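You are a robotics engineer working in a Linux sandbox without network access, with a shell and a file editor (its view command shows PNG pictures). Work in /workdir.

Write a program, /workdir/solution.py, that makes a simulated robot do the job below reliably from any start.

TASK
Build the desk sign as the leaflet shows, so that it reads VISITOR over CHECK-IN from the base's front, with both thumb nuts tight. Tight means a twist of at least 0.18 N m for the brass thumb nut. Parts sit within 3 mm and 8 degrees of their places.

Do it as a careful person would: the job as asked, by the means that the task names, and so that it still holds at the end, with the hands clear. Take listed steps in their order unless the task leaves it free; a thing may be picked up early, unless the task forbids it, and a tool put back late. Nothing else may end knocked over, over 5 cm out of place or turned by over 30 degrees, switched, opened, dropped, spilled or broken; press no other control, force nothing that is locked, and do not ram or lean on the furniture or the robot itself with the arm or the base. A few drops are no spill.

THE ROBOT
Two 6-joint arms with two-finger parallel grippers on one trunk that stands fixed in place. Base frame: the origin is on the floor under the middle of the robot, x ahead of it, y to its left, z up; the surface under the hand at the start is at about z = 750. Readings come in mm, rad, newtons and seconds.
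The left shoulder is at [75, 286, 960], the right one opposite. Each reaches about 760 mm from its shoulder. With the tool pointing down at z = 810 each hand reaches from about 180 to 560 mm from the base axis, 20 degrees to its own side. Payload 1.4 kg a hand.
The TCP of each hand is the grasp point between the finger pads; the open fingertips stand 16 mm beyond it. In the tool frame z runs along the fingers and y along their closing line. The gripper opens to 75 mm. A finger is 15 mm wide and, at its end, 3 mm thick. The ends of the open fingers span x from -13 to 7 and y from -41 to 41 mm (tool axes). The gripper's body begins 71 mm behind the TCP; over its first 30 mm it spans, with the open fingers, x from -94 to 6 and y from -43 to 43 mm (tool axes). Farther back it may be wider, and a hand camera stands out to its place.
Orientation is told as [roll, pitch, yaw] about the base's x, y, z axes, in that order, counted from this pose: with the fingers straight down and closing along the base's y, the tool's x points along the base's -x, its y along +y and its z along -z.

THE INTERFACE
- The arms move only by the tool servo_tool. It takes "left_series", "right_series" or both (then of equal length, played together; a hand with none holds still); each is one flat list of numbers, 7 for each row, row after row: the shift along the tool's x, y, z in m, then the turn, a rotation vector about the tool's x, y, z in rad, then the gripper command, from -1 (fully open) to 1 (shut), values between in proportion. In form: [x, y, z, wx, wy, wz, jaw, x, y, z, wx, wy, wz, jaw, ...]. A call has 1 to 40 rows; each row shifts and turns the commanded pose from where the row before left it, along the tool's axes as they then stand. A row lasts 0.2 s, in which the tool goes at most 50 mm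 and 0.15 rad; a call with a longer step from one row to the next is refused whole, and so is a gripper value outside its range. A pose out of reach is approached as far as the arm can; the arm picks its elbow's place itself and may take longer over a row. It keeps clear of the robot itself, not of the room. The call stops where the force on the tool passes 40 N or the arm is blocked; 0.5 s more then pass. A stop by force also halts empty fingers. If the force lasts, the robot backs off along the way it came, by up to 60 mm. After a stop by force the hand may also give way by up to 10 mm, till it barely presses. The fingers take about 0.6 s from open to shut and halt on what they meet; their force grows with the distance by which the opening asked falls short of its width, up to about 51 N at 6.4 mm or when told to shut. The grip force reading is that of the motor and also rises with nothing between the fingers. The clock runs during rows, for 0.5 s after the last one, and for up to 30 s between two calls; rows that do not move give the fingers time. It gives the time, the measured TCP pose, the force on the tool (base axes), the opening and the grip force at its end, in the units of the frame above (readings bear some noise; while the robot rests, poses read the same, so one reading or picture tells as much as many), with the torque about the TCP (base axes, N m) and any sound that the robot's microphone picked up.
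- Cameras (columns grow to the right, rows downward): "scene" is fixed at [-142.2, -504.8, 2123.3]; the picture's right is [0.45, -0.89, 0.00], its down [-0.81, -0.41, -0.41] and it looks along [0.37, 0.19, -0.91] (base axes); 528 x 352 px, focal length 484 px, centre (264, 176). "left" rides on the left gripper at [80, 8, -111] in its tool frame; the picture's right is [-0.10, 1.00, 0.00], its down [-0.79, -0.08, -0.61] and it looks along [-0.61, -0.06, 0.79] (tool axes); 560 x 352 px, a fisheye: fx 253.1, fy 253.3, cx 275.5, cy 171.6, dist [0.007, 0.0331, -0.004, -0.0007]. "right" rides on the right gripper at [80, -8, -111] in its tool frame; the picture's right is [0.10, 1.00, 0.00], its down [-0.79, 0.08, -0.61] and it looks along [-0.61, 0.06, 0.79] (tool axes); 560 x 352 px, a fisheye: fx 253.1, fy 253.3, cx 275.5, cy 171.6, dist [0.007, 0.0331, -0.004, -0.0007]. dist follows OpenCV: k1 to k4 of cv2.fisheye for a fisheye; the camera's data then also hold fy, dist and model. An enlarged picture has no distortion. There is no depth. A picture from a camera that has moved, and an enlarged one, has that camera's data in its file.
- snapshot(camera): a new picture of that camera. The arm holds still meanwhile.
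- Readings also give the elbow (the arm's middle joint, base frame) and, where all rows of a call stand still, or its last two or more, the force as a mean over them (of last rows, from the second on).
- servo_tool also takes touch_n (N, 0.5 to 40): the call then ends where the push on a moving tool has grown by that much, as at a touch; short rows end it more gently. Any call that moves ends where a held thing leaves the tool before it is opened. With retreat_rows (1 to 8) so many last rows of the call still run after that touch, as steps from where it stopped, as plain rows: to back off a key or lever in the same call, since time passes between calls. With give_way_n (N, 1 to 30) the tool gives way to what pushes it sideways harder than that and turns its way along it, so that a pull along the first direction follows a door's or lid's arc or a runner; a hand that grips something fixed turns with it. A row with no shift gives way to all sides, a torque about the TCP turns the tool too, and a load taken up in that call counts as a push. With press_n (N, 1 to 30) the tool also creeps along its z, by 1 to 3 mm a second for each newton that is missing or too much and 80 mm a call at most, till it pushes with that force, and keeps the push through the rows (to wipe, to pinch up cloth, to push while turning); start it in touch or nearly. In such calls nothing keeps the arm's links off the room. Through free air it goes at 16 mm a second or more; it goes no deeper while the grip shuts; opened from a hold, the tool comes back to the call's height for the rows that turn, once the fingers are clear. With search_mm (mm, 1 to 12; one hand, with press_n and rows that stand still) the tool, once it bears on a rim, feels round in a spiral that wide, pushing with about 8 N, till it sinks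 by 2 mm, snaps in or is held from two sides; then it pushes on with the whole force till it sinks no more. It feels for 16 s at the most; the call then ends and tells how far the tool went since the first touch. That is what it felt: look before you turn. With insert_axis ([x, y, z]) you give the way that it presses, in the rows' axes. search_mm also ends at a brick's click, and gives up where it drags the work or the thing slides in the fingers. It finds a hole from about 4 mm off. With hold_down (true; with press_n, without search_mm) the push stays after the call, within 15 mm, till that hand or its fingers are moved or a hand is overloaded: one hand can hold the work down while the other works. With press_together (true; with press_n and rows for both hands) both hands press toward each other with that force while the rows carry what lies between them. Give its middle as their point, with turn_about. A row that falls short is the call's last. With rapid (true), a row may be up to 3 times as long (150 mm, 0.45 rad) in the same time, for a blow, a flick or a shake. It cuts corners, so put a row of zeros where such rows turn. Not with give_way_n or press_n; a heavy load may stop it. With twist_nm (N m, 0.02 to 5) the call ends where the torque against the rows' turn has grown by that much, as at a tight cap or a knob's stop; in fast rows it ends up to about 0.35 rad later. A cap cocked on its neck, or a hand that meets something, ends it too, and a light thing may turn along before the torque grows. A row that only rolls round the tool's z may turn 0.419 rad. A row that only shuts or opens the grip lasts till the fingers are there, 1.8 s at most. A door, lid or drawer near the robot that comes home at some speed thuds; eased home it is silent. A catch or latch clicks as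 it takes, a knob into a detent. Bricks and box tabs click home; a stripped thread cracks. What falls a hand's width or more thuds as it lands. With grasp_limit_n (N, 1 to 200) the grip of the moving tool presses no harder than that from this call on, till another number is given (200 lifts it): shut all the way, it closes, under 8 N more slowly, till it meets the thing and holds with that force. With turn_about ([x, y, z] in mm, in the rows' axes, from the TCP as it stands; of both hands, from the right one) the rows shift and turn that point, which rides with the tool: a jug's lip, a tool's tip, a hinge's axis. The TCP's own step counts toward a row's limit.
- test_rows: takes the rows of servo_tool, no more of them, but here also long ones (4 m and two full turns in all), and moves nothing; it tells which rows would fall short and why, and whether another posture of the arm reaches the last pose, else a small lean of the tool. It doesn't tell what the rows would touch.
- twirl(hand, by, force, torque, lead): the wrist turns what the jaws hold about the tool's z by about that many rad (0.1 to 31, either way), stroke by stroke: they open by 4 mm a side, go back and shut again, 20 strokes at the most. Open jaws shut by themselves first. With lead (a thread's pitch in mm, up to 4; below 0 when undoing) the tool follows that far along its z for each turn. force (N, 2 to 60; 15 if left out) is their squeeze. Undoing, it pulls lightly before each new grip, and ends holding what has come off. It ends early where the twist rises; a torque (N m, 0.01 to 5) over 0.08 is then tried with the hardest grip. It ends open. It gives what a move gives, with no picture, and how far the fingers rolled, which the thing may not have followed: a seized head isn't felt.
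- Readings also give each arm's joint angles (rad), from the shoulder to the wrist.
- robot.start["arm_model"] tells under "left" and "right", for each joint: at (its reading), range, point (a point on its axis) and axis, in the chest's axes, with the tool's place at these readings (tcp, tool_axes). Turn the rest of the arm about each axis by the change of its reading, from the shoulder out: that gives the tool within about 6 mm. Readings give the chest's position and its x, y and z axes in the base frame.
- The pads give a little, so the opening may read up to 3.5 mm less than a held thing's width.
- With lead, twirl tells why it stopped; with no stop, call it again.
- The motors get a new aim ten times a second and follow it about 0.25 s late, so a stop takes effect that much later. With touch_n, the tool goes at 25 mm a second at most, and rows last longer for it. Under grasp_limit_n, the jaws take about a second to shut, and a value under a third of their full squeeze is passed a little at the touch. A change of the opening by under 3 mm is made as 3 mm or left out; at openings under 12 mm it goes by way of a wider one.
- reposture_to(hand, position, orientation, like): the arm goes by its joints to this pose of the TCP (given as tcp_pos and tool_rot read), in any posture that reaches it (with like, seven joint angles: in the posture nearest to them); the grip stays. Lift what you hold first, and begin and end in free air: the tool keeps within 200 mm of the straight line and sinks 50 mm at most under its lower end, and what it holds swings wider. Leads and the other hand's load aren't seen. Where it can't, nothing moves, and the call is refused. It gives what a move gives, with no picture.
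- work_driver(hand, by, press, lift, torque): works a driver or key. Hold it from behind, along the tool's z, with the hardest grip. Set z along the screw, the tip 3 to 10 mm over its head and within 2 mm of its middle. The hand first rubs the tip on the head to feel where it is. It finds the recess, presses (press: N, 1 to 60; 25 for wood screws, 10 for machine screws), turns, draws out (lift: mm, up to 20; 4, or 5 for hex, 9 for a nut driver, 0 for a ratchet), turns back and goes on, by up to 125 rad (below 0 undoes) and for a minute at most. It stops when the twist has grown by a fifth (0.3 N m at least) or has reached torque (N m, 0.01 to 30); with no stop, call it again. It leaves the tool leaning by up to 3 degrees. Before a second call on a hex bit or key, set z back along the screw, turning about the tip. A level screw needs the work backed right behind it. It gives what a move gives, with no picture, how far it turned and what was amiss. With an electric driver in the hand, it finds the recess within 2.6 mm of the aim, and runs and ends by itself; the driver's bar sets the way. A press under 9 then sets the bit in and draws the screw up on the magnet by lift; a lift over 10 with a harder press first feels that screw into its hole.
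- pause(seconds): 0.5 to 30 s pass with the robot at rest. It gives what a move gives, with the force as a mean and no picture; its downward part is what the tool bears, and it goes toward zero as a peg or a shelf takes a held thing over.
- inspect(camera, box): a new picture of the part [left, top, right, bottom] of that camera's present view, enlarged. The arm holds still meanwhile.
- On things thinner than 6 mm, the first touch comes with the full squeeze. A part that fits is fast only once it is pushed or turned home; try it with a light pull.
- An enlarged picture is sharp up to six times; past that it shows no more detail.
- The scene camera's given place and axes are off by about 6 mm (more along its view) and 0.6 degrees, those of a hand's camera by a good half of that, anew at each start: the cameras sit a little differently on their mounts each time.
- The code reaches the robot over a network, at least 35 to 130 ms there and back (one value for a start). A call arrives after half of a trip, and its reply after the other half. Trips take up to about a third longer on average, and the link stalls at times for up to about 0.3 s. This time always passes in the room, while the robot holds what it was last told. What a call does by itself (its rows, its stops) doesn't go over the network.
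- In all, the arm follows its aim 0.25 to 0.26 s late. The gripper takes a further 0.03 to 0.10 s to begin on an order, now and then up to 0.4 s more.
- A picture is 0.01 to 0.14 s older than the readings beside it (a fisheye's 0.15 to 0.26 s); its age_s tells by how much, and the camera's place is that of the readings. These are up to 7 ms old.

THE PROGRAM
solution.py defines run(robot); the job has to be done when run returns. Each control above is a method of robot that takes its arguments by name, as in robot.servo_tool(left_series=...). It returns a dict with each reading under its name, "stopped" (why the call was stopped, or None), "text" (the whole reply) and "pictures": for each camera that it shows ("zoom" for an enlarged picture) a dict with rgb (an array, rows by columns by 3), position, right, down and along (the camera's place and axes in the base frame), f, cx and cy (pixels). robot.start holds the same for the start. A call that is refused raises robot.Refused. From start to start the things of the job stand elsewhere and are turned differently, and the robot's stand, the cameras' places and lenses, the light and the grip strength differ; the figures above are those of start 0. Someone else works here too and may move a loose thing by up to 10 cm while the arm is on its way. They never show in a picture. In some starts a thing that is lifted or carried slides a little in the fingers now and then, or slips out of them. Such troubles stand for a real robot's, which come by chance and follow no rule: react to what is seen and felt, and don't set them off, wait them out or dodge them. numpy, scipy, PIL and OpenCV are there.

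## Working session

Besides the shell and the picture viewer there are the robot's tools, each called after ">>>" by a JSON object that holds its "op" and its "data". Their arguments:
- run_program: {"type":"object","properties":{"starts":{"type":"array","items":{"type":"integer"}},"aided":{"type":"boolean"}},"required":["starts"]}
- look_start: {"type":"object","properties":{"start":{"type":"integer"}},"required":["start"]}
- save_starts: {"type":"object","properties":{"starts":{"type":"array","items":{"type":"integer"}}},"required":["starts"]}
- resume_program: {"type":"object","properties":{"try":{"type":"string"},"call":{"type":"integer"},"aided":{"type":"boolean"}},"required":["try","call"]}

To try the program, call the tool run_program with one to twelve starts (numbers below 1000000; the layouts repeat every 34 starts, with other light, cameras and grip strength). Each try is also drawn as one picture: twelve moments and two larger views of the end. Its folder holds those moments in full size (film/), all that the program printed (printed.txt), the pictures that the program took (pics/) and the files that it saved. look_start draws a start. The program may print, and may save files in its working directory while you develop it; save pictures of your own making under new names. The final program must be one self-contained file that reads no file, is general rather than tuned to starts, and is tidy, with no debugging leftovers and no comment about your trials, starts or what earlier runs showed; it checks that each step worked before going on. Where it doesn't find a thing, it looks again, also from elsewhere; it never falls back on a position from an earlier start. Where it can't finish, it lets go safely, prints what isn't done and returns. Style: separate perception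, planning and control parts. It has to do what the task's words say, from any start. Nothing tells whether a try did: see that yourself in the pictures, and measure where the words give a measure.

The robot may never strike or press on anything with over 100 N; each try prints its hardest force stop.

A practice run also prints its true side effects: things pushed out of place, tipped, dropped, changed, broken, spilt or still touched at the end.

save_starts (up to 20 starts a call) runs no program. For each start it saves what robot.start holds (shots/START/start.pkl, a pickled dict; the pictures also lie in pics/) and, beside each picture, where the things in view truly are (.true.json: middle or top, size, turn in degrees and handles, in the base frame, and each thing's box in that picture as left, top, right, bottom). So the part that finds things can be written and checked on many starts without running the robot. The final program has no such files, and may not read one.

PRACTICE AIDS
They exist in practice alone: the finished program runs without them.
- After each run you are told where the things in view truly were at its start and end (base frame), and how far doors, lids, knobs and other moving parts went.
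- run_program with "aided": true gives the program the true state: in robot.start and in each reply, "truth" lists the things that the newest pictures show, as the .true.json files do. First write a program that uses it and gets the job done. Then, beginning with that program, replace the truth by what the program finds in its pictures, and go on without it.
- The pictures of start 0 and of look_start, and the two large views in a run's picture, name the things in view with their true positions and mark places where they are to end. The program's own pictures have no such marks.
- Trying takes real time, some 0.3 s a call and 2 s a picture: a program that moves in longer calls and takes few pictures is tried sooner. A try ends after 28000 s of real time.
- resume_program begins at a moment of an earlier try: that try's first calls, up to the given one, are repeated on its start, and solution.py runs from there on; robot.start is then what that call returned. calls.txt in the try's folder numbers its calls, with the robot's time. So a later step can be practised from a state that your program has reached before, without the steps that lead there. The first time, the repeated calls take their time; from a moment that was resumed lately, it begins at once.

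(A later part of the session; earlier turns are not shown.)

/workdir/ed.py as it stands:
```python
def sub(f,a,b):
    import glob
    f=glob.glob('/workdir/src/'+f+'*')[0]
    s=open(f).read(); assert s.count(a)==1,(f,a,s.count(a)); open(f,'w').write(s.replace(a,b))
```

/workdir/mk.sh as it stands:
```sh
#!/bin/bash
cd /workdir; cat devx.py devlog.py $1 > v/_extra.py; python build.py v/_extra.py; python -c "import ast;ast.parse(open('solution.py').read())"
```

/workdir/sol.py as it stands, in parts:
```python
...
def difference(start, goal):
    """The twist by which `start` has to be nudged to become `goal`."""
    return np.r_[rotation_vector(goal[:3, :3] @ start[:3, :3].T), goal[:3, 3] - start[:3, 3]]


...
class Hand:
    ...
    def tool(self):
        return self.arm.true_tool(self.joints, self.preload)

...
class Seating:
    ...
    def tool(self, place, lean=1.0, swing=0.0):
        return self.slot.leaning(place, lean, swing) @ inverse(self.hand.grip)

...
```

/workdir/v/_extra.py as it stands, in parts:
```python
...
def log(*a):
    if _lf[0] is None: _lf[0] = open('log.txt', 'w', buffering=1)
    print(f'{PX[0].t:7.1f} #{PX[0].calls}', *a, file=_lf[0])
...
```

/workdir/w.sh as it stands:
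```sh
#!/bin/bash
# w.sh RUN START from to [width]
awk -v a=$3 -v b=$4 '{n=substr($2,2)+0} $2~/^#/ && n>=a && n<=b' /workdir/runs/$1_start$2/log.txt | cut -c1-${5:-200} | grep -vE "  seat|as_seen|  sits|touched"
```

```bash
cd /workdir && ./w.sh 039 51 724 745 120; ./w.sh 039 51 785 806 120;  ./w.sh 039 51 880 900 120; ./w.sh 039 51 1000 1042 120 | awk 'NR<8||NR>26'
```

```text
 1528.7 #730   turn 32.1 (aim 31.4) M 0.07 gap 25.4 at [ 0.5 -0.7  9.5]
 1532.8 #731   turn -40.1 (aim -40.6) M 0.12 gap 25.4 at [ 1.1 -1.9  9.2]
 1537.0 #732   turn -112.4 (aim -112.6) M 0.12 gap 25.4 at [ 0.2 -0.9  9. ]
 1555.4 #738   turn 32.0 (aim 31.4) M 0.06 gap 24.6 at [ 1.9 -0.2  9.1]
 1559.4 #739   turn -40.3 (aim -40.6) M 0.1 gap 24.6 at [ 2.7 -2.5  9. ]
 1559.4 #739  tighten [0.07 0.12 0.12 0.06]
 1569.4 #744   turn 52.1 (aim 52.2) M 0.12 gap 24.4 at [-0.3 -2.   8.8]
 1571.2 #745   turn 49.1 (aim 48.7) M 0.11 gap 24.4 at [-0.6 -1.2  8.6]
 1641.8 #785   turn -66.6 (aim -67.0) M 0.08 gap 24.2 at [ 0.5 -0.4  8.5]
 1643.5 #786   turn -69.7 (aim -70.0) M 0.08 gap 24.2 at [ 0.4 -0.1  8.5]
 1645.3 #787   turn -73.0 (aim -73.1) M 0.1 gap 24.2 at [0.3 0.3 8.5]
 1647.0 #788   turn -76.4 (aim -76.4) M 0.1 gap 24.2 at [ 0.4 -0.3  8.4]
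 1648.8 #789   turn -79.7 (aim -79.8) M 0.09 gap 24.2 at [ 0.6 -0.5  8.4]
 1648.8 #789  tight False
 1664.9 #794   turn 32.0 (aim 31.4) M 0.08 gap 25.4 at [1.9 0.2 9.7]
 1669.0 #795   turn -39.9 (aim -40.6) M 0.09 gap 25.4 at [ 2.2 -2.4  9.3]
 1673.2 #796   turn -112.0 (aim -112.6) M 0.1 gap 25.4 at [-0.3 -2.   9. ]
 1690.5 #801   turn 32.1 (aim 31.4) M 0.09 gap 25.2 at [ 1.9 -0.   8.3]
 1694.5 #802   turn -40.1 (aim -40.6) M 0.08 gap 25.2 at [ 2.5 -2.6  7.8]
 1694.5 #802  tighten [0.07 0.12 0.12 0.06 0.08 0.09 0.1  0.09]
 1880.1 #881   turn 31.6 (aim 31.4) M 0.08 gap 25.2 at [-0.1 -1.7  7.5]
 1884.1 #882   turn -40.5 (aim -40.6) M 0.06 gap 25.2 at [ 0.5 -1.7  7.3]
 1888.3 #883   turn -112.4 (aim -112.6) M 0.08 gap 25.2 at [ 0.8 -1.1  7.4]
 1906.7 #889   turn 32.6 (aim 31.4) M 0.25 gap 24.8 at [ 0.4 -1.3  9.8]
 1906.7 #889  tighten [0.07 0.12 0.12 0.06 0.08 0.09 0.1  0.09 0.13 0.09 0.08 0.09 0.09 0.07 0.06 0.07 0.09 0.08 0.06 0.
 1914.1 #894   turn 53.4 (aim 51.7) M 0.3 gap 24.6 at [-0.3 -1.6  8.4]
 1915.8 #895   turn 52.3 (aim 50.0) M 0.35 gap 24.6 at [-0.3 -1.6  8.4]
 1917.6 #896   turn 51.5 (aim 48.9) M 0.36 gap 24.6 at [-0.3 -1.6  8.4]
 1919.3 #897   turn 50.2 (aim 48.1) M 0.37 gap 24.6 at [-0.2 -1.6  8.4]
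 1921.1 #898   turn 49.4 (aim 46.8) M 0.41 gap 24.6 at [-0.4 -1.4  8.4]
 1922.9 #899   turn 48.7 (aim 46.0) M 0.41 gap 24.6 at [-0.5 -1.6  8.5]
 1922.9 #899  tight True
 2247.6 #1003   turn 78.1 (aim 77.2) M 0.07 gap 25.2 at [ 0.4 -0.1  8. ]
 2251.6 #1004   turn 6.6 (aim 5.2) M 0.16 gap 25.2 at [ 1.9 -0.4  7.6]
 2255.6 #1005   turn -65.2 (aim -66.8) M 0.22 gap 25.6 at [-0.7  4.4  8.2]
 2255.6 #1005  tighten [0.1  0.09 0.09 0.1  0.1  0.07 0.09 0.07 0.1  0.06 0.1  0.08 0.08 0.14 0.09 0.07 0.06 0.11 0.08 0
 2267.4 #1010   turn 99.7 (aim 98.1) M 0.18 gap 24.4 at [-0.6 -1.5  7. ]
 2269.1 #1011   turn 97.9 (aim 96.3) M 0.23 gap 24.4 at [-0.5 -1.4  6.9]
 2270.9 #1012   turn 96.3 (aim 94.5) M 0.24 gap 24.4 at [-0.3 -2.   7.1]
 2306.1 #1032   turn 81.4 (aim 78.5) M 0.33 gap 24.4 at [-0.  -2.2  6.7]
 2307.9 #1033   turn 80.9 (aim 78.0) M 0.35 gap 24.4 at [-0.  -2.3  6.7]
 2309.6 #1034   turn 80.5 (aim 77.5) M 0.36 gap 24.4 at [-0.  -2.2  6.7]
 2311.4 #1035   turn 80.1 (aim 77.1) M 0.37 gap 24.4 at [-0.5 -1.9  6.7]
 2313.1 #1036   turn 79.6 (aim 76.7) M 0.4 gap 24.4 at [-0.2 -2.1  6.7]
 2314.9 #1037   turn 79.2 (aim 76.2) M 0.34 gap 24.4 at [-0.1 -2.   6.7]
 2316.7 #1038   turn 78.8 (aim 75.8) M 0.35 gap 24.4 at [-0.3 -1.9  6.7]
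 2318.4 #1039   turn 78.2 (aim 75.4) M 0.41 gap 24.4 at [-0.3 -2.   6.7]
 2320.2 #1040   turn 77.7 (aim 74.8) M 0.43 gap 24.4 at [-0.4 -2.   6.7]
 2321.9 #1041   turn 77.3 (aim 74.3) M 0.42 gap 24.4 at [-0.4 -2.1  6.7]
 2321.9 #1041  tight True
```

```bash
cd /workdir && python - <<'EOF'
from ed import sub
sub('85', '''            grown = self.friction and self.hand.twist > np.median(self.friction) + self.SEATING_TWIST
            aside = np.linalg.norm(difference(self.tool(self.yaw), self.hand.tool)[3:5])
            if len(self.friction) >= 3 and (grown or aside > 3.5):
                return True
''', '''            aside = np.linalg.norm(difference(self.tool(self.yaw), self.hand.tool)[3:5])
            if len(self.friction) >= 3 and (self.twist > self.SEATING_TWIST or aside > 4.5):
                return True
''')
sub('85', '''    def regrip(self, yaw, squeeze):''', '''    @property
    def twist(self):
        """The torque that the nut bears."""
        return self.hand.twist - np.median(self.friction)

    def regrip(self, yaw, squeeze):''')
sub('85', '''            twists.append(self.hand.twist - np.median(self.friction))
''', '''            twists.append(self.twist)
            if len(twists) > 16 and np.mean(twists[-4:]) < self.SEATING_TWIST / 2:
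                break
''')
EOF
./mk.sh e8.py
```

```text
(no output)
```

>>> {"op": "run_program", "data": {"starts": [68,70,73,74,75,76,79,81,82,86,90,91]}}

```text
start 68: the program ran to its end; ended at 2095 s after 911 calls; force stops 0; side effects: none; picture: runs/040_start68/film.png
truly, at the start (base frame, mm): slotted rail middle [465.0, -249.0, 771.0], turned -92.0 degrees; top rail middle [403.0, -247.0, 769.0], turned -92.0 degrees; letter c tile middle [186.0, -86.0, 774.0], turned 82.0 degrees; letter h tile middle [357.0, -541.0, 779.0], turned -90.0 degrees; letter e tile middle [517.0, 153.0, 774.0], turned -179.0 degrees; letter c tile middle [271.0, -726.0, 774.0], turned -159.0 degrees; letter k tile middle [562.0, -603.0, 774.0], turned -175.0 degrees; dash tile middle [344.0, 164.0, 774.0], turned 169.0 degrees; letter i tile middle [350.0, 50.0, 779.0], turned -90.0 degrees; letter n tile middle [153.0, -597.0, 774.0], turned 66.0 degrees; letter v tile middle [287.0, 190.0, 774.0], turned -121.0 degrees; letter i tile middle [432.0, -593.0, 779.0], turned -90.0 degrees; letter s tile middle [425.0, 102.0, 779.0], turned -90.0 degrees; letter i tile middle [313.0, -691.0, 774.0], turned 169.0 degrees; letter t tile middle [218.0, 56.0, 774.0], turned -65.0 degrees; letter o tile middle [506.0, -478.0, 774.0], turned -56.0 degrees
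truly, at the end (base frame, mm): slotted rail middle [310.0, -249.0, 821.0], turned -90.0 degrees; top rail middle [310.0, -248.0, 875.0], turned -90.0 degrees; letter c tile middle [310.0, -130.0, 789.0], turned -91.0 degrees; letter h tile middle [310.0, -164.0, 789.0], turned -90.0 degrees; letter e tile middle [310.0, -198.0, 789.0], turned -90.0 degrees; letter c tile middle [310.0, -232.0, 789.0], turned -90.0 degrees; letter k tile middle [310.0, -266.0, 789.0], turned -89.0 degrees; dash tile middle [309.0, -300.0, 789.0], turned -90.0 degrees; letter i tile middle [309.0, -334.0, 789.0], turned -91.0 degrees; letter n tile middle [310.0, -368.0, 789.0], turned -90.0 degrees; letter v tile middle [310.0, -147.0, 845.0], turned -90.0 degrees; letter i tile middle [310.0, -181.0, 845.0], turned -90.0 degrees; letter s tile middle [310.0, -215.0, 845.0], turned -90.0 degrees; letter i tile middle [310.0, -249.0, 845.0], turned -91.0 degrees; letter t tile middle [310.0, -282.0, 845.0], turned -90.0 degrees; letter o tile middle [310.0, -316.0, 845.0], turned -90.0 degrees
trouble: None
t 2095 recoveries 1 due 0

start 70: the program ran to its end; ended at 2179 s after 1090 calls; force stops 0; side effects: none; picture: runs/040_start70/film.png
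truly, at the start (base frame, mm): slotted rail middle [515.0, -266.0, 771.0], turned -89.0 degrees; top rail middle [453.0, -267.0, 769.0], turned -89.0 degrees; letter c tile middle [420.0, 186.0, 774.0], turned -167.0 degrees; letter h tile middle [396.0, -547.0, 779.0], turned -96.0 degrees; letter e tile middle [610.0, 36.0, 774.0], turned 16.0 degrees; letter c tile middle [253.0, -541.0, 774.0], turned 59.0 degrees; letter k tile middle [589.0, -628.0, 774.0], turned -43.0 degrees; dash tile middle [198.0, 128.0, 774.0], turned 129.0 degrees; letter i tile middle [400.0, 50.0, 779.0], turned -90.0 degrees; letter n tile middle [264.0, -318.0, 774.0], turned -53.0 degrees; letter v tile middle [283.0, -113.0, 774.0], turned -158.0 degrees; letter i tile middle [465.0, -606.0, 779.0], turned -96.0 degrees; letter s tile middle [475.0, 102.0, 779.0], turned -90.0 degrees; letter i tile middle [346.0, -636.0, 774.0], turned 172.0 degrees; letter t tile middle [235.0, -79.0, 774.0], turned 67.0 degrees; letter o tile middle [539.0, -583.0, 774.0], turned 106.0 degrees
truly, at the end (base frame, mm): slotted rail middle [359.0, -249.0, 821.0], turned -90.0 degrees; top rail middle [418.0, -276.0, 755.0], turned -90.0 degrees; letter c tile middle [360.0, -233.0, 789.0], turned -90.0 degrees; letter h tile middle [360.0, -164.0, 789.0], turned -90.0 degrees; letter e tile middle [360.0, -199.0, 789.0], turned -90.0 degrees; letter c tile middle [360.0, -131.0, 789.0], turned -90.0 degrees; letter k tile middle [359.0, -266.0, 789.0], turned -90.0 degrees; dash tile middle [359.0, -301.0, 789.0], turned -91.0 degrees; letter i tile middle [359.0, -334.0, 789.0], turned -91.0 degrees; letter n tile middle [360.0, -369.0, 789.0], turned -90.0 degrees; letter v tile middle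 [359.0, -147.0, 845.0], turned -90.0 degrees; letter i tile middle [359.0, -181.0, 845.0], turned -90.0 degrees; letter s tile middle [359.0, -215.0, 845.0], turned -90.0 degrees; letter i tile middle [359.0, -249.0, 845.0], turned -91.0 degrees; letter t tile middle [359.0, -283.0, 845.0], turned -90.0 degrees; letter o tile middle [359.0, -317.0, 845.0], turned -90.0 degrees
t 2179 recoveries 9 due 5 the top rail

start 73: the program ran to its end; ended at 2207 s after 1005 calls; force stops 0; side effects: none; picture: runs/040_start73/film.png
truly, at the start (base frame, mm): slotted rail middle [516.0, -150.0, 771.0], turned -90.0 degrees; top rail middle [454.0, -150.0, 769.0], turned -90.0 degrees; letter c tile middle [244.0, 169.0, 774.0], turned -66.0 degrees; letter h tile middle [400.0, -449.0, 779.0], turned -93.0 degrees; letter e tile middle [584.0, 92.0, 774.0], turned 25.0 degrees; letter c tile middle [243.0, -409.0, 774.0], turned -49.0 degrees; letter k tile middle [516.0, -410.0, 774.0], turned -56.0 degrees; dash tile middle [217.0, 88.0, 774.0], turned 69.0 degrees; letter i tile middle [400.0, 150.0, 779.0], turned -90.0 degrees; letter n tile middle [267.0, -95.0, 774.0], turned -80.0 degrees; letter v tile middle [356.0, 311.0, 774.0], turned -171.0 degrees; letter i tile middle [472.0, -504.0, 779.0], turned -93.0 degrees; letter s tile middle [475.0, 202.0, 779.0], turned -90.0 degrees; letter i tile middle [239.0, -220.0, 774.0], turned -13.0 degrees; letter t tile middle [256.0, 23.0, 774.0], turned -75.0 degrees; letter o tile middle [532.0, -356.0, 774.0], turned 85.0 degrees
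truly, at the end (base frame, mm): slotted rail middle [359.0, -149.0, 821.0], turned -90.0 degrees; top rail middle [359.0, -149.0, 875.0], turned -90.0 degrees; letter c tile middle [359.0, -132.0, 789.0], turned -90.0 degrees; letter h tile middle [360.0, -64.0, 789.0], turned -91.0 degrees; letter e tile middle [360.0, -98.0, 789.0], turned -90.0 degrees; letter c tile middle [360.0, -30.0, 789.0], turned -91.0 degrees; letter k tile middle [359.0, -167.0, 789.0], turned -90.0 degrees; dash tile middle [359.0, -201.0, 789.0], turned -90.0 degrees; letter i tile middle [359.0, -81.0, 845.0], turned -91.0 degrees; letter n tile middle [359.0, -269.0, 789.0], turned -90.0 degrees; letter v tile middle [359.0, -47.0, 845.0], turned -90.0 degrees; letter i tile middle [359.0, -149.0, 845.0], turned -90.0 degrees; letter s tile middle [359.0, -115.0, 845.0], turned -91.0 degrees; letter i tile middle [359.0, -234.0, 789.0], turned -91.0 degrees; letter t tile middle [359.0, -183.0, 845.0], turned -90.0 degrees; letter o tile middle [359.0, -217.0, 845.0], turned -90.0 degrees
trouble: None
t 2207 recoveries 1 due 0

start 74: the program ran to its end; ended at 2176 s after 1016 calls; force stops 0; side effects: sg nut1 is still touched; picture: runs/040_start74/film.png
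truly, at the start (base frame, mm): slotted rail middle [466.0, -200.0, 771.0], turned -90.0 degrees; top rail middle [404.0, -200.0, 769.0], turned -90.0 degrees; letter c tile middle [213.0, 135.0, 774.0], turned -4.0 degrees; letter h tile middle [349.0, -500.0, 779.0], turned -90.0 degrees; letter e tile middle [496.0, 26.0, 774.0], turned -67.0 degrees; letter c tile middle [319.0, -612.0, 774.0], turned 14.0 degrees; letter k tile middle [517.0, -536.0, 774.0], turned 166.0 degrees; dash tile middle [211.0, 51.0, 774.0], turned 29.0 degrees; letter i tile middle [350.0, 100.0, 779.0], turned -90.0 degrees; letter n tile middle [368.0, -611.0, 774.0], turned 39.0 degrees; letter v tile middle [243.0, 255.0, 774.0], turned 94.0 degrees; letter i tile middle [424.0, -552.0, 779.0], turned -90.0 degrees; letter s tile middle [425.0, 152.0, 779.0], turned -90.0 degrees; letter i tile middle [349.0, -552.0, 779.0], turned -90.0 degrees; letter t tile middle [222.0, -250.0, 774.0], turned 147.0 degrees; letter o tile middle [493.0, -414.0, 774.0], turned -163.0 degrees
truly, at the end (base frame, mm): slotted rail middle [310.0, -199.0, 821.0], turned -90.0 degrees; top rail middle [309.0, -198.0, 875.0], turned -90.0 degrees; letter c tile middle [310.0, -80.0, 789.0], turned -91.0 degrees; letter h tile middle [310.0, -114.0, 789.0], turned -90.0 degrees; letter e tile middle [309.0, -148.0, 789.0], turned -90.0 degrees; letter c tile middle [310.0, -183.0, 789.0], turned -90.0 degrees; letter k tile middle [309.0, -216.0, 789.0], turned -90.0 degrees; dash tile middle [309.0, -250.0, 789.0], turned -90.0 degrees; letter i tile middle [310.0, -284.0, 789.0], turned -90.0 degrees; letter n tile middle [309.0, -318.0, 789.0], turned -89.0 degrees; letter v tile middle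 [309.0, -97.0, 845.0], turned -90.0 degrees; letter i tile middle [309.0, -199.0, 845.0], turned -91.0 degrees; letter s tile middle [309.0, -165.0, 845.0], turned -91.0 degrees; letter i tile middle [309.0, -131.0, 845.0], turned -91.0 degrees; letter t tile middle [309.0, -233.0, 845.0], turned -91.0 degrees; letter o tile middle [309.0, -266.0, 845.0], turned -91.0 degrees
t 2176 recoveries 9 due 3 tightening the right nut

start 75: the program ran to its end; ended at 2459 s after 1135 calls; force stops 0; side effects: none; picture: runs/040_start75/film.png
truly, at the start (base frame, mm): slotted rail middle [567.0, -248.0, 771.0], turned -86.0 degrees; top rail middle [505.0, -252.0, 769.0], turned -86.0 degrees; letter c tile middle [292.0, 73.0, 774.0], turned -154.0 degrees; letter h tile middle [440.0, -537.0, 779.0], turned -90.0 degrees; letter e tile middle [597.0, 15.0, 774.0], turned 81.0 degrees; letter c tile middle [327.0, -307.0, 774.0], turned -155.0 degrees; letter k tile middle [627.0, -487.0, 774.0], turned -5.0 degrees; dash tile middle [295.0, -26.0, 774.0], turned 81.0 degrees; letter i tile middle [455.0, 58.0, 779.0], turned -93.0 degrees; letter n tile middle [406.0, -669.0, 774.0], turned -37.0 degrees; letter v tile middle [380.0, 62.0, 779.0], turned -93.0 degrees; letter i tile middle [515.0, -588.0, 779.0], turned -90.0 degrees; letter s tile middle [532.0, 107.0, 779.0], turned -93.0 degrees; letter i tile middle [310.0, -670.0, 774.0], turned -70.0 degrees; letter t tile middle [285.0, -239.0, 774.0], turned 165.0 degrees; letter o tile middle [572.0, -551.0, 774.0], turned -122.0 degrees
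truly, at the end (base frame, mm): slotted rail middle [409.0, -249.0, 821.0], turned -90.0 degrees; top rail middle [410.0, -248.0, 875.0], turned -90.0 degrees; letter c tile middle [409.0, -232.0, 789.0], turned -90.0 degrees; letter h tile middle [409.0, -164.0, 789.0], turned -90.0 degrees; letter e tile middle [409.0, -198.0, 789.0], turned -89.0 degrees; letter c tile middle [409.0, -130.0, 789.0], turned -90.0 degrees; letter k tile middle [409.0, -266.0, 789.0], turned -90.0 degrees; dash tile middle [409.0, -300.0, 789.0], turned -90.0 degrees; letter i tile middle [409.0, -334.0, 789.0], turned -91.0 degrees; letter n tile middle [408.0, -368.0, 789.0], turned -90.0 degrees; letter v tile middle [409.0, -146.0, 845.0], turned -89.0 degrees; letter i tile middle [409.0, -180.0, 845.0], turned -91.0 degrees; letter s tile middle [409.0, -214.0, 845.0], turned -90.0 degrees; letter i tile middle [409.0, -248.0, 845.0], turned -91.0 degrees; letter t tile middle [409.0, -283.0, 845.0], turned -90.0 degrees; letter o tile middle [408.0, -316.0, 845.0], turned -90.0 degrees
trouble: None
t 2458 recoveries 2 due 0

start 76: the program ran to its end; ended at 2080 s after 934 calls; force stops 0; side effects: none; picture: runs/040_start76/film.png
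truly, at the start (base frame, mm): slotted rail middle [516.0, -245.0, 771.0], turned -87.0 degrees; top rail middle [454.0, -247.0, 769.0], turned -87.0 degrees; letter c tile middle [351.0, 216.0, 774.0], turned 77.0 degrees; letter h tile middle [399.0, -550.0, 779.0], turned -90.0 degrees; letter e tile middle [596.0, 130.0, 774.0], turned 80.0 degrees; letter c tile middle [225.0, -521.0, 774.0], turned -137.0 degrees; letter k tile middle [438.0, -450.0, 774.0], turned -150.0 degrees; dash tile middle [235.0, -144.0, 774.0], turned 143.0 degrees; letter i tile middle [400.0, 50.0, 779.0], turned -90.0 degrees; letter n tile middle [229.0, -637.0, 774.0], turned -39.0 degrees; letter v tile middle [231.0, -241.0, 774.0], turned -61.0 degrees; letter i tile middle [474.0, -602.0, 779.0], turned -90.0 degrees; letter s tile middle [475.0, 102.0, 779.0], turned -90.0 degrees; letter i tile middle [251.0, -439.0, 774.0], turned -144.0 degrees; letter t tile middle [263.0, -191.0, 774.0], turned 140.0 degrees; letter o tile middle [619.0, -654.0, 774.0], turned -124.0 degrees
truly, at the end (base frame, mm): slotted rail middle [359.0, -249.0, 821.0], turned -90.0 degrees; top rail middle [360.0, -249.0, 875.0], turned -90.0 degrees; letter c tile middle [359.0, -232.0, 789.0], turned -90.0 degrees; letter h tile middle [359.0, -164.0, 789.0], turned -89.0 degrees; letter e tile middle [359.0, -198.0, 789.0], turned -90.0 degrees; letter c tile middle [359.0, -130.0, 789.0], turned -90.0 degrees; letter k tile middle [359.0, -266.0, 789.0], turned -89.0 degrees; dash tile middle [359.0, -300.0, 789.0], turned -89.0 degrees; letter i tile middle [359.0, -181.0, 845.0], turned -91.0 degrees; letter n tile middle [359.0, -369.0, 789.0], turned -90.0 degrees; letter v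 tile middle [359.0, -147.0, 845.0], turned -90.0 degrees; letter i tile middle [359.0, -249.0, 845.0], turned -91.0 degrees; letter s tile middle [359.0, -215.0, 845.0], turned -91.0 degrees; letter i tile middle [359.0, -334.0, 789.0], turned -90.0 degrees; letter t tile middle [359.0, -283.0, 845.0], turned -90.0 degrees; letter o tile middle [358.0, -317.0, 845.0], turned -91.0 degrees
trouble: None
t 2080 recoveries 1 due 0

start 79: the program ran to its end; ended at 2351 s after 1047 calls; force stops 0; side effects: none; picture: runs/040_start79/film.png
truly, at the start (base frame, mm): slotted rail middle [517.0, -84.0, 771.0], turned -85.0 degrees; top rail middle [455.0, -89.0, 769.0], turned -85.0 degrees; letter c tile middle [266.0, 387.0, 774.0], turned 8.0 degrees; letter h tile middle [399.0, -400.0, 779.0], turned -90.0 degrees; letter e tile middle [578.0, 139.0, 774.0], turned -61.0 degrees; letter c tile middle [350.0, -542.0, 774.0], turned 90.0 degrees; letter k tile middle [541.0, -440.0, 774.0], turned 91.0 degrees; dash tile middle [217.0, 244.0, 774.0], turned -150.0 degrees; letter i tile middle [400.0, 200.0, 779.0], turned -90.0 degrees; letter n tile middle [276.0, -288.0, 774.0], turned -130.0 degrees; letter v tile middle [234.0, 83.0, 774.0], turned 10.0 degrees; letter i tile middle [474.0, -452.0, 779.0], turned -90.0 degrees; letter s tile middle [475.0, 252.0, 779.0], turned -90.0 degrees; letter i tile middle [399.0, -452.0, 779.0], turned -90.0 degrees; letter t tile middle [400.0, 148.0, 779.0], turned -90.0 degrees; letter o tile middle [658.0, -378.0, 774.0], turned 122.0 degrees
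truly, at the end (base frame, mm): slotted rail middle [359.0, -99.0, 821.0], turned -90.0 degrees; top rail middle [359.0, -99.0, 875.0], turned -90.0 degrees; letter c tile middle [359.0, -82.0, 789.0], turned -90.0 degrees; letter h tile middle [360.0, -14.0, 789.0], turned -90.0 degrees; letter c tile middle [360.0, 20.0, 789.0], turned -91.0 degrees; letter k tile middle [359.0, -116.0, 789.0], turned -90.0 degrees; dash tile middle [359.0, -150.0, 789.0], turned -90.0 degrees; letter i tile middle [359.0, -184.0, 789.0], turned -91.0 degrees; letter n tile middle [359.0, -218.0, 789.0], turned -90.0 degrees; letter v tile middle [359.0, 4.0, 845.0], turned -90.0 degrees; letter i tile middle [359.0, -31.0, 845.0], turned -90.0 degrees; letter o tile middle [358.0, -167.0, 845.0], turned -91.0 degrees; letter r tile middle [358.0, -201.0, 845.0], turned -91.0 degrees; brass thumb nut middle [360.0, 53.0, 888.0], turned 170.0 degrees; brass thumb nut middle [359.0, -251.0, 888.0], turned -129.0 degrees; letter rack middle [400.0, -400.0, 760.0], turned -90.0 degrees
trouble: None
t 2351 recoveries 0 due 0

start 81: the program ran to its end; ended at 2234 s after 999 calls; force stops 0; side effects: none; picture: runs/040_start81/film.png
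truly, at the start (base frame, mm): slotted rail middle [516.0, -150.0, 771.0], turned -90.0 degrees; top rail middle [454.0, -150.0, 769.0], turned -90.0 degrees; letter c tile middle [263.0, 228.0, 774.0], turned 31.0 degrees; letter h tile middle [399.0, -450.0, 779.0], turned -90.0 degrees; letter e tile middle [540.0, 207.0, 774.0], turned 120.0 degrees; letter c tile middle [262.0, -288.0, 774.0], turned -91.0 degrees; letter k tile middle [590.0, -536.0, 774.0], turned -99.0 degrees; dash tile middle [418.0, 273.0, 774.0], turned -40.0 degrees; letter i tile middle [399.0, 150.0, 779.0], turned -90.0 degrees; letter n tile middle [399.0, -398.0, 779.0], turned -90.0 degrees; letter v tile middle [270.0, -24.0, 774.0], turned 25.0 degrees; letter i tile middle [474.0, -502.0, 779.0], turned -90.0 degrees; letter s tile middle [474.0, 202.0, 779.0], turned -90.0 degrees; letter i tile middle [231.0, -437.0, 774.0], turned -170.0 degrees; letter t tile middle [268.0, -80.0, 774.0], turned -41.0 degrees; letter o tile middle [646.0, -373.0, 774.0], turned 32.0 degrees
truly, at the end (base frame, mm): slotted rail middle [359.0, -149.0, 821.0], turned -90.0 degrees; top rail middle [361.0, -148.0, 875.0], turned -90.0 degrees; letter c tile middle [359.0, -132.0, 789.0], turned -91.0 degrees; letter h tile middle [360.0, -64.0, 789.0], turned -90.0 degrees; letter e tile middle [360.0, -98.0, 789.0], turned -90.0 degrees; letter c tile middle [360.0, -30.0, 789.0], turned -90.0 degrees; letter k tile middle [360.0, -166.0, 789.0], turned -90.0 degrees; dash tile middle [359.0, -200.0, 789.0], turned -89.0 degrees; letter i tile middle [359.0, -234.0, 789.0], turned -91.0 degrees; letter n tile middle [359.0, -268.0, 789.0], turned -89.0 degrees; letter v tile middle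 [359.0, -46.0, 845.0], turned -90.0 degrees; letter i tile middle [359.0, -149.0, 845.0], turned -90.0 degrees; letter s tile middle [359.0, -114.0, 845.0], turned -90.0 degrees; letter i tile middle [359.0, -80.0, 845.0], turned -91.0 degrees; letter t tile middle [359.0, -182.0, 845.0], turned -91.0 degrees; letter o tile middle [359.0, -217.0, 845.0], turned -90.0 degrees
trouble: None
t 2234 recoveries 6 due 0

start 82: the program ran to its end; ended at 3014 s after 1433 calls; force stops 0; side effects: none; picture: runs/040_start82/film.png
truly, at the start (base frame, mm): slotted rail middle [466.0, -250.0, 771.0], turned -89.0 degrees; top rail middle [404.0, -250.0, 769.0], turned -89.0 degrees; letter c tile middle [350.0, 102.0, 779.0], turned -90.0 degrees; letter h tile middle [349.0, -550.0, 779.0], turned -90.0 degrees; letter e tile middle [492.0, 15.0, 774.0], turned -125.0 degrees; letter c tile middle [149.0, -537.0, 774.0], turned 145.0 degrees; letter k tile middle [458.0, -669.0, 774.0], turned 153.0 degrees; dash tile middle [206.0, 134.0, 774.0], turned -123.0 degrees; letter i tile middle [350.0, 50.0, 779.0], turned -90.0 degrees; letter n tile middle [179.0, -488.0, 774.0], turned -15.0 degrees; letter v tile middle [268.0, 215.0, 774.0], turned 91.0 degrees; letter i tile middle [424.0, -602.0, 779.0], turned -90.0 degrees; letter s tile middle [425.0, 102.0, 779.0], turned -90.0 degrees; letter i tile middle [203.0, -248.0, 774.0], turned 0.0 degrees; letter t tile middle [308.0, 204.0, 774.0], turned -129.0 degrees; letter o tile middle [494.0, -620.0, 774.0], turned 142.0 degrees
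truly, at the end (base frame, mm): slotted rail middle [310.0, -249.0, 821.0], turned -90.0 degrees; top rail middle [309.0, -249.0, 875.0], turned -90.0 degrees; letter c tile middle [309.0, -232.0, 789.0], turned -90.0 degrees; letter h tile middle [309.0, -164.0, 789.0], turned -90.0 degrees; letter e tile middle [309.0, -198.0, 789.0], turned -91.0 degrees; letter c tile middle [309.0, -130.0, 789.0], turned -91.0 degrees; letter k tile middle [309.0, -266.0, 789.0], turned -90.0 degrees; dash tile middle [309.0, -300.0, 789.0], turned -90.0 degrees; letter i tile middle [310.0, -180.0, 845.0], turned -91.0 degrees; letter n tile middle [309.0, -368.0, 789.0], turned -90.0 degrees; letter v tile middle [310.0, -147.0, 845.0], turned -90.0 degrees; letter i tile middle [309.0, -248.0, 845.0], turned -90.0 degrees; letter s tile middle [310.0, -214.0, 845.0], turned -90.0 degrees; letter i tile middle [309.0, -334.0, 789.0], turned -90.0 degrees; letter t tile middle [309.0, -282.0, 845.0], turned -91.0 degrees; letter o tile middle [309.0, -316.0, 845.0], turned -91.0 degrees
trouble: None
t 3014 recoveries 8 due 0

start 86: the program ran to its end; ended at 2126 s after 941 calls; force stops 0; side effects: none; picture: runs/040_start86/film.png
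truly, at the start (base frame, mm): slotted rail middle [565.0, -199.0, 771.0], turned -87.0 degrees; top rail middle [503.0, -202.0, 769.0], turned -87.0 degrees; letter c tile middle [450.0, 152.0, 779.0], turned -90.0 degrees; letter h tile middle [449.0, -500.0, 779.0], turned -90.0 degrees; letter e tile middle [495.0, 228.0, 774.0], turned -21.0 degrees; letter c tile middle [302.0, -526.0, 774.0], turned 168.0 degrees; letter k tile middle [610.0, -558.0, 774.0], turned 89.0 degrees; dash tile middle [340.0, -211.0, 774.0], turned 96.0 degrees; letter i tile middle [450.0, 100.0, 779.0], turned -90.0 degrees; letter n tile middle [283.0, -329.0, 774.0], turned 40.0 degrees; letter v tile middle [333.0, 48.0, 774.0], turned 158.0 degrees; letter i tile middle [524.0, -552.0, 779.0], turned -90.0 degrees; letter s tile middle [525.0, 152.0, 779.0], turned -90.0 degrees; letter i tile middle [441.0, -400.0, 774.0], turned 177.0 degrees; letter t tile middle [304.0, -55.0, 774.0], turned 100.0 degrees; letter o tile middle [674.0, -580.0, 774.0], turned -95.0 degrees
truly, at the end (base frame, mm): slotted rail middle [409.0, -199.0, 821.0], turned -90.0 degrees; top rail middle [409.0, -199.0, 875.0], turned -90.0 degrees; letter c tile middle [409.0, -182.0, 789.0], turned -90.0 degrees; letter h tile middle [409.0, -114.0, 789.0], turned -89.0 degrees; letter e tile middle [408.0, -148.0, 789.0], turned -90.0 degrees; letter c tile middle [409.0, -80.0, 789.0], turned -91.0 degrees; letter k tile middle [409.0, -216.0, 789.0], turned -89.0 degrees; dash tile middle [409.0, -250.0, 789.0], turned -89.0 degrees; letter i tile middle [409.0, -131.0, 845.0], turned -90.0 degrees; letter n tile middle [409.0, -319.0, 789.0], turned -89.0 degrees; letter v tile middle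 [409.0, -97.0, 845.0], turned -90.0 degrees; letter i tile middle [409.0, -199.0, 845.0], turned -89.0 degrees; letter s tile middle [409.0, -165.0, 845.0], turned -91.0 degrees; letter i tile middle [409.0, -285.0, 789.0], turned -90.0 degrees; letter t tile middle [409.0, -233.0, 845.0], turned -90.0 degrees; letter o tile middle [408.0, -267.0, 845.0], turned -90.0 degrees
trouble: None
t 2126 recoveries 0 due 0

start 90: the program ran to its end; ended at 2287 s after 1003 calls; force stops 0; side effects: none; picture: runs/040_start90/film.png
truly, at the start (base frame, mm): slotted rail middle [566.0, -229.0, 771.0], turned -93.0 degrees; top rail middle [504.0, -227.0, 769.0], turned -93.0 degrees; letter c tile middle [276.0, -77.0, 774.0], turned -92.0 degrees; letter h tile middle [449.0, -500.0, 779.0], turned -90.0 degrees; letter e tile middle [546.0, 217.0, 774.0], turned 180.0 degrees; letter c tile middle [272.0, -227.0, 774.0], turned -85.0 degrees; letter k tile middle [591.0, -557.0, 774.0], turned 161.0 degrees; dash tile middle [267.0, -10.0, 774.0], turned -167.0 degrees; letter i tile middle [450.0, 100.0, 779.0], turned -90.0 degrees; letter n tile middle [469.0, -646.0, 774.0], turned 8.0 degrees; letter v tile middle [423.0, 216.0, 774.0], turned 70.0 degrees; letter i tile middle [524.0, -552.0, 779.0], turned -90.0 degrees; letter s tile middle [525.0, 152.0, 779.0], turned -90.0 degrees; letter i tile middle [448.0, -402.0, 774.0], turned 14.0 degrees; letter t tile middle [253.0, 133.0, 774.0], turned 99.0 degrees; letter o tile middle [563.0, -612.0, 774.0], turned -137.0 degrees
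truly, at the end (base frame, mm): slotted rail middle [409.0, -199.0, 821.0], turned -90.0 degrees; top rail middle [410.0, -199.0, 875.0], turned -90.0 degrees; letter c tile middle [409.0, -182.0, 789.0], turned -90.0 degrees; letter h tile middle [409.0, -114.0, 789.0], turned -90.0 degrees; letter e tile middle [409.0, -148.0, 789.0], turned -90.0 degrees; letter c tile middle [409.0, -80.0, 789.0], turned -90.0 degrees; letter k tile middle [409.0, -217.0, 789.0], turned -90.0 degrees; dash tile middle [409.0, -250.0, 789.0], turned -90.0 degrees; letter n tile middle [409.0, -318.0, 789.0], turned -90.0 degrees; letter v tile middle [409.0, -97.0, 845.0], turned -90.0 degrees; letter i tile middle [409.0, -199.0, 845.0], turned -90.0 degrees; letter s tile middle [409.0, -165.0, 845.0], turned -90.0 degrees; letter i tile middle [409.0, -284.0, 789.0], turned -91.0 degrees; letter t tile middle [409.0, -233.0, 845.0], turned -90.0 degrees; letter o tile middle [409.0, -267.0, 845.0], turned -90.0 degrees; letter r tile middle [409.0, -301.0, 845.0], turned -91.0 degrees
trouble: None
t 2287 recoveries 1 due 0

start 91: the program ran to its end; ended at 2502 s after 1121 calls; force stops 0; side effects: none; picture: runs/040_start91/film.png
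truly, at the start (base frame, mm): slotted rail middle [516.0, -100.0, 771.0], turned -90.0 degrees; top rail middle [454.0, -100.0, 769.0], turned -90.0 degrees; letter c tile middle [354.0, 347.0, 774.0], turned -10.0 degrees; letter h tile middle [399.0, -400.0, 779.0], turned -90.0 degrees; letter e tile middle [580.0, 161.0, 774.0], turned 8.0 degrees; letter c tile middle [266.0, -485.0, 774.0], turned -36.0 degrees; letter k tile middle [553.0, -357.0, 774.0], turned -93.0 degrees; dash tile middle [383.0, 300.0, 774.0], turned 149.0 degrees; letter i tile middle [399.0, 200.0, 779.0], turned -90.0 degrees; letter n tile middle [399.0, -348.0, 779.0], turned -90.0 degrees; letter v tile middle [240.0, 171.0, 774.0], turned 115.0 degrees; letter i tile middle [474.0, -452.0, 779.0], turned -90.0 degrees; letter s tile middle [474.0, 252.0, 779.0], turned -90.0 degrees; letter i tile middle [403.0, -523.0, 774.0], turned -135.0 degrees; letter t tile middle [279.0, -124.0, 774.0], turned -118.0 degrees; letter o tile middle [623.0, -404.0, 774.0], turned -53.0 degrees
truly, at the end (base frame, mm): slotted rail middle [359.0, -99.0, 821.0], turned -90.0 degrees; top rail middle [358.0, -98.0, 875.0], turned -90.0 degrees; letter h tile middle [359.0, -14.0, 789.0], turned -90.0 degrees; letter c tile middle [359.0, 20.0, 789.0], turned -92.0 degrees; letter k tile middle [358.0, -116.0, 789.0], turned -90.0 degrees; dash tile middle [358.0, -150.0, 789.0], turned -90.0 degrees; letter i tile middle [358.0, -184.0, 789.0], turned -90.0 degrees; letter n tile middle [358.0, -218.0, 789.0], turned -90.0 degrees; letter v tile middle [359.0, 3.0, 845.0], turned -90.0 degrees; letter i tile middle [358.0, -30.0, 845.0], turned -90.0 degrees; letter o tile middle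 [357.0, -166.0, 845.0], turned -90.0 degrees; letter r tile middle [357.0, -201.0, 845.0], turned -91.0 degrees; brass thumb nut middle [360.0, 53.0, 888.0], turned 143.0 degrees; brass thumb nut middle [358.0, -251.0, 888.0], turned 21.0 degrees; letter rack middle [398.0, -400.0, 760.0], turned -91.0 degrees; letter rack middle [400.0, 200.0, 760.0], turned -90.0 degrees
trouble: None
t 2502 recoveries 4 due 0
```

```bash
cd /workdir; cat > tr.sh <<'EOF'
#!/bin/bash
for d in /workdir/runs/$1_start*; do echo "== ${d##*start}"; grep -E "TROUBLE|ERROR|REPLY|tight False|LAY DOWN|SIGN" $d/log.txt | sed -E 's/REPLY.*(stopped|$)/REPLY/; s/ (work run|work|<module>|_run_code).*$//' | awk '{$1="";print}' | cut -c1-${2:-150}; done
EOF
chmod +x tr.sh; ./tr.sh 040
```

```text
== 68
 #291 TROUBLE the tile has turned in the fingers None < choose_side run put_tile
== 70
 #674 REPLY
 #674 TROUBLE the right arm stopped: stopped in row 7 (right hand): the held thing left the tool; the commanded pose is now the measured one None < se
 #747 TROUBLE there is no way to take the top rail Rail@[ 418 -277 750] < advance fetch put_rail
 #796 TROUBLE there is no way to take the top rail Rail@[ 418 -277 750] < advance fetch put_rail
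 #845 TROUBLE there is no way to take the top rail Rail@[ 418 -277 750] < advance fetch put_rail
 #894 TROUBLE there is no way to take the top rail Rail@[ 418 -277 750] < advance fetch put_rail
 #943 TROUBLE there is no way to take the top rail Rail@[ 418 -277 750] < advance fetch put_rail
 #992 TROUBLE there is no way to take the top rail Rail@[ 418 -277 750] < advance fetch put_rail
 #1041 TROUBLE there is no way to take the top rail Rail@[ 418 -277 750] < advance fetch put_rail
 #1090 TROUBLE there is no way to take the top rail Rail@[ 419 -277 750] < advance fetch put_rail
== 73
 #726 TROUBLE a thumb nut is not between the fingers None < take pick handle advance fetch start_nut
 #812 tight False
== 74
 #253 TROUBLE the tile has turned in the fingers None < choose_side run put_tile
 #273 TROUBLE the tile has turned in the fingers None < choose_side run put_tile
 #830 tight False
 #861 tight False
 #915 REPLY
 #915 TROUBLE the right arm stopped: stopped in row 18 (right hand): the held thing left the tool; the commanded pose is now the measured one None < s
 #927 REPLY
 #927 TROUBLE the right arm stopped: stopped in row 18 (right hand): the held thing left the tool; the commanded pose is now the measured one None < s
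 #939 REPLY
 #939 TROUBLE the right arm stopped: stopped in row 20 (right hand): the held thing left the tool; the commanded pose is now the measured one None < s
 #959 REPLY
 #959 TROUBLE the right arm stopped: stopped in row 14 (right hand): the held thing left the tool; the commanded pose is now the measured one None < s
 #979 REPLY
 #979 TROUBLE the right arm stopped: stopped in row 13 (right hand): the held thing left the tool; the commanded pose is now the measured one None < s
 #993 REPLY
 #993 TROUBLE the right arm stopped: stopped in row 8 (right hand): the held thing left the tool; the commanded pose is now the measured one None < se
 #1016 REPLY
 #1016 TROUBLE the right arm stopped: stopped in row 1 (right hand): the held thing left the tool; the commanded pose is now the measured one None < s
== 75
 #210 TROUBLE a tile is not where it was None < pick handle advance fetch put_tile
 #230 TROUBLE the left arm finds no way None < _go travel reach hover pick handle advance
 #868 tight False
 #891 tight False
 #914 tight False
 #937 tight False
 #960 tight False
 #990 tight False
== 76
 #519 TROUBLE the fingers don't get around a tile None < pick handle advance fetch put_tile
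== 79
 #803 tight False
 #826 tight False
 #958 tight False
 #1017 tight False
== 81
 #889 REPLY
 #889 TROUBLE the left arm stopped: stopped in row 16 (left hand): the held thing left the tool; the commanded pose is now the measured one None < sen
 #902 REPLY
 #902 TROUBLE the left arm stopped: stopped in row 18 (left hand): the held thing left the tool; the commanded pose is now the measured one None < sen
 #914 REPLY
 #914 TROUBLE the left arm stopped: stopped in row 19 (left hand): the held thing left the tool; the commanded pose is now the measured one None < sen
 #915 REPLY
 #915 TROUBLE the left arm stopped: stopped in row 1 (left hand): the held thing left the tool; the commanded pose is now the measured one None < send
 #928 REPLY
 #928 TROUBLE the left arm stopped: stopped in row 9 (left hand): the held thing left the tool; the commanded pose is now the measured one None < send
 #941 REPLY
 #941 TROUBLE the left arm stopped: stopped in row 1 (left hand): the held thing left the tool; the commanded pose is now the measured one None < send
== 82
 #683 TROUBLE the rail doesn't sit on its seat Rail@[ 309 -250 869] < put_rail
 #766 TROUBLE the rail doesn't sit on its seat Rail@[ 309 -250 869] < put_rail
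 #823 TROUBLE a pose is out of reach None < posture_for line lift_off pick handle advance fetch
 #919 TROUBLE a rail is not found None < put_rail
 #968 TROUBLE a rail is not found None < put_rail
 #1017 TROUBLE a rail is not found None < put_rail
 #1066 TROUBLE a rail is not found None < put_rail
 #1115 TROUBLE a rail is not found None < put_rail
 #1208 tight False
 #1239 tight False
== 86
== 90
 #758 tight False
 #789 tight False
 #859 TROUBLE a thumb nut is not where it was None < pick handle advance fetch start_nut
== 91
 #664 TROUBLE a thumb nut is not between the fingers None < take pick handle advance fetch start_nut
 #735 tight False
 #757 tight False
 #780 tight False
 #803 tight False
 #826 tight False
 #871 tight False
 #1014 REPLY
 #1014 TROUBLE the left arm stopped: stopped in row 19 (left hand): the held thing left the tool; the commanded pose is now the measured one None < se
 #1041 REPLY
 #1041 TROUBLE the left arm stopped: stopped in row 17 (left hand): the held thing left the tool; the commanded pose is now the measured one None < se
 #1061 REPLY
 #1061 TROUBLE the left arm stopped: stopped in row 15 (left hand): the held thing left the tool; the commanded pose is now the measured one None < se
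```

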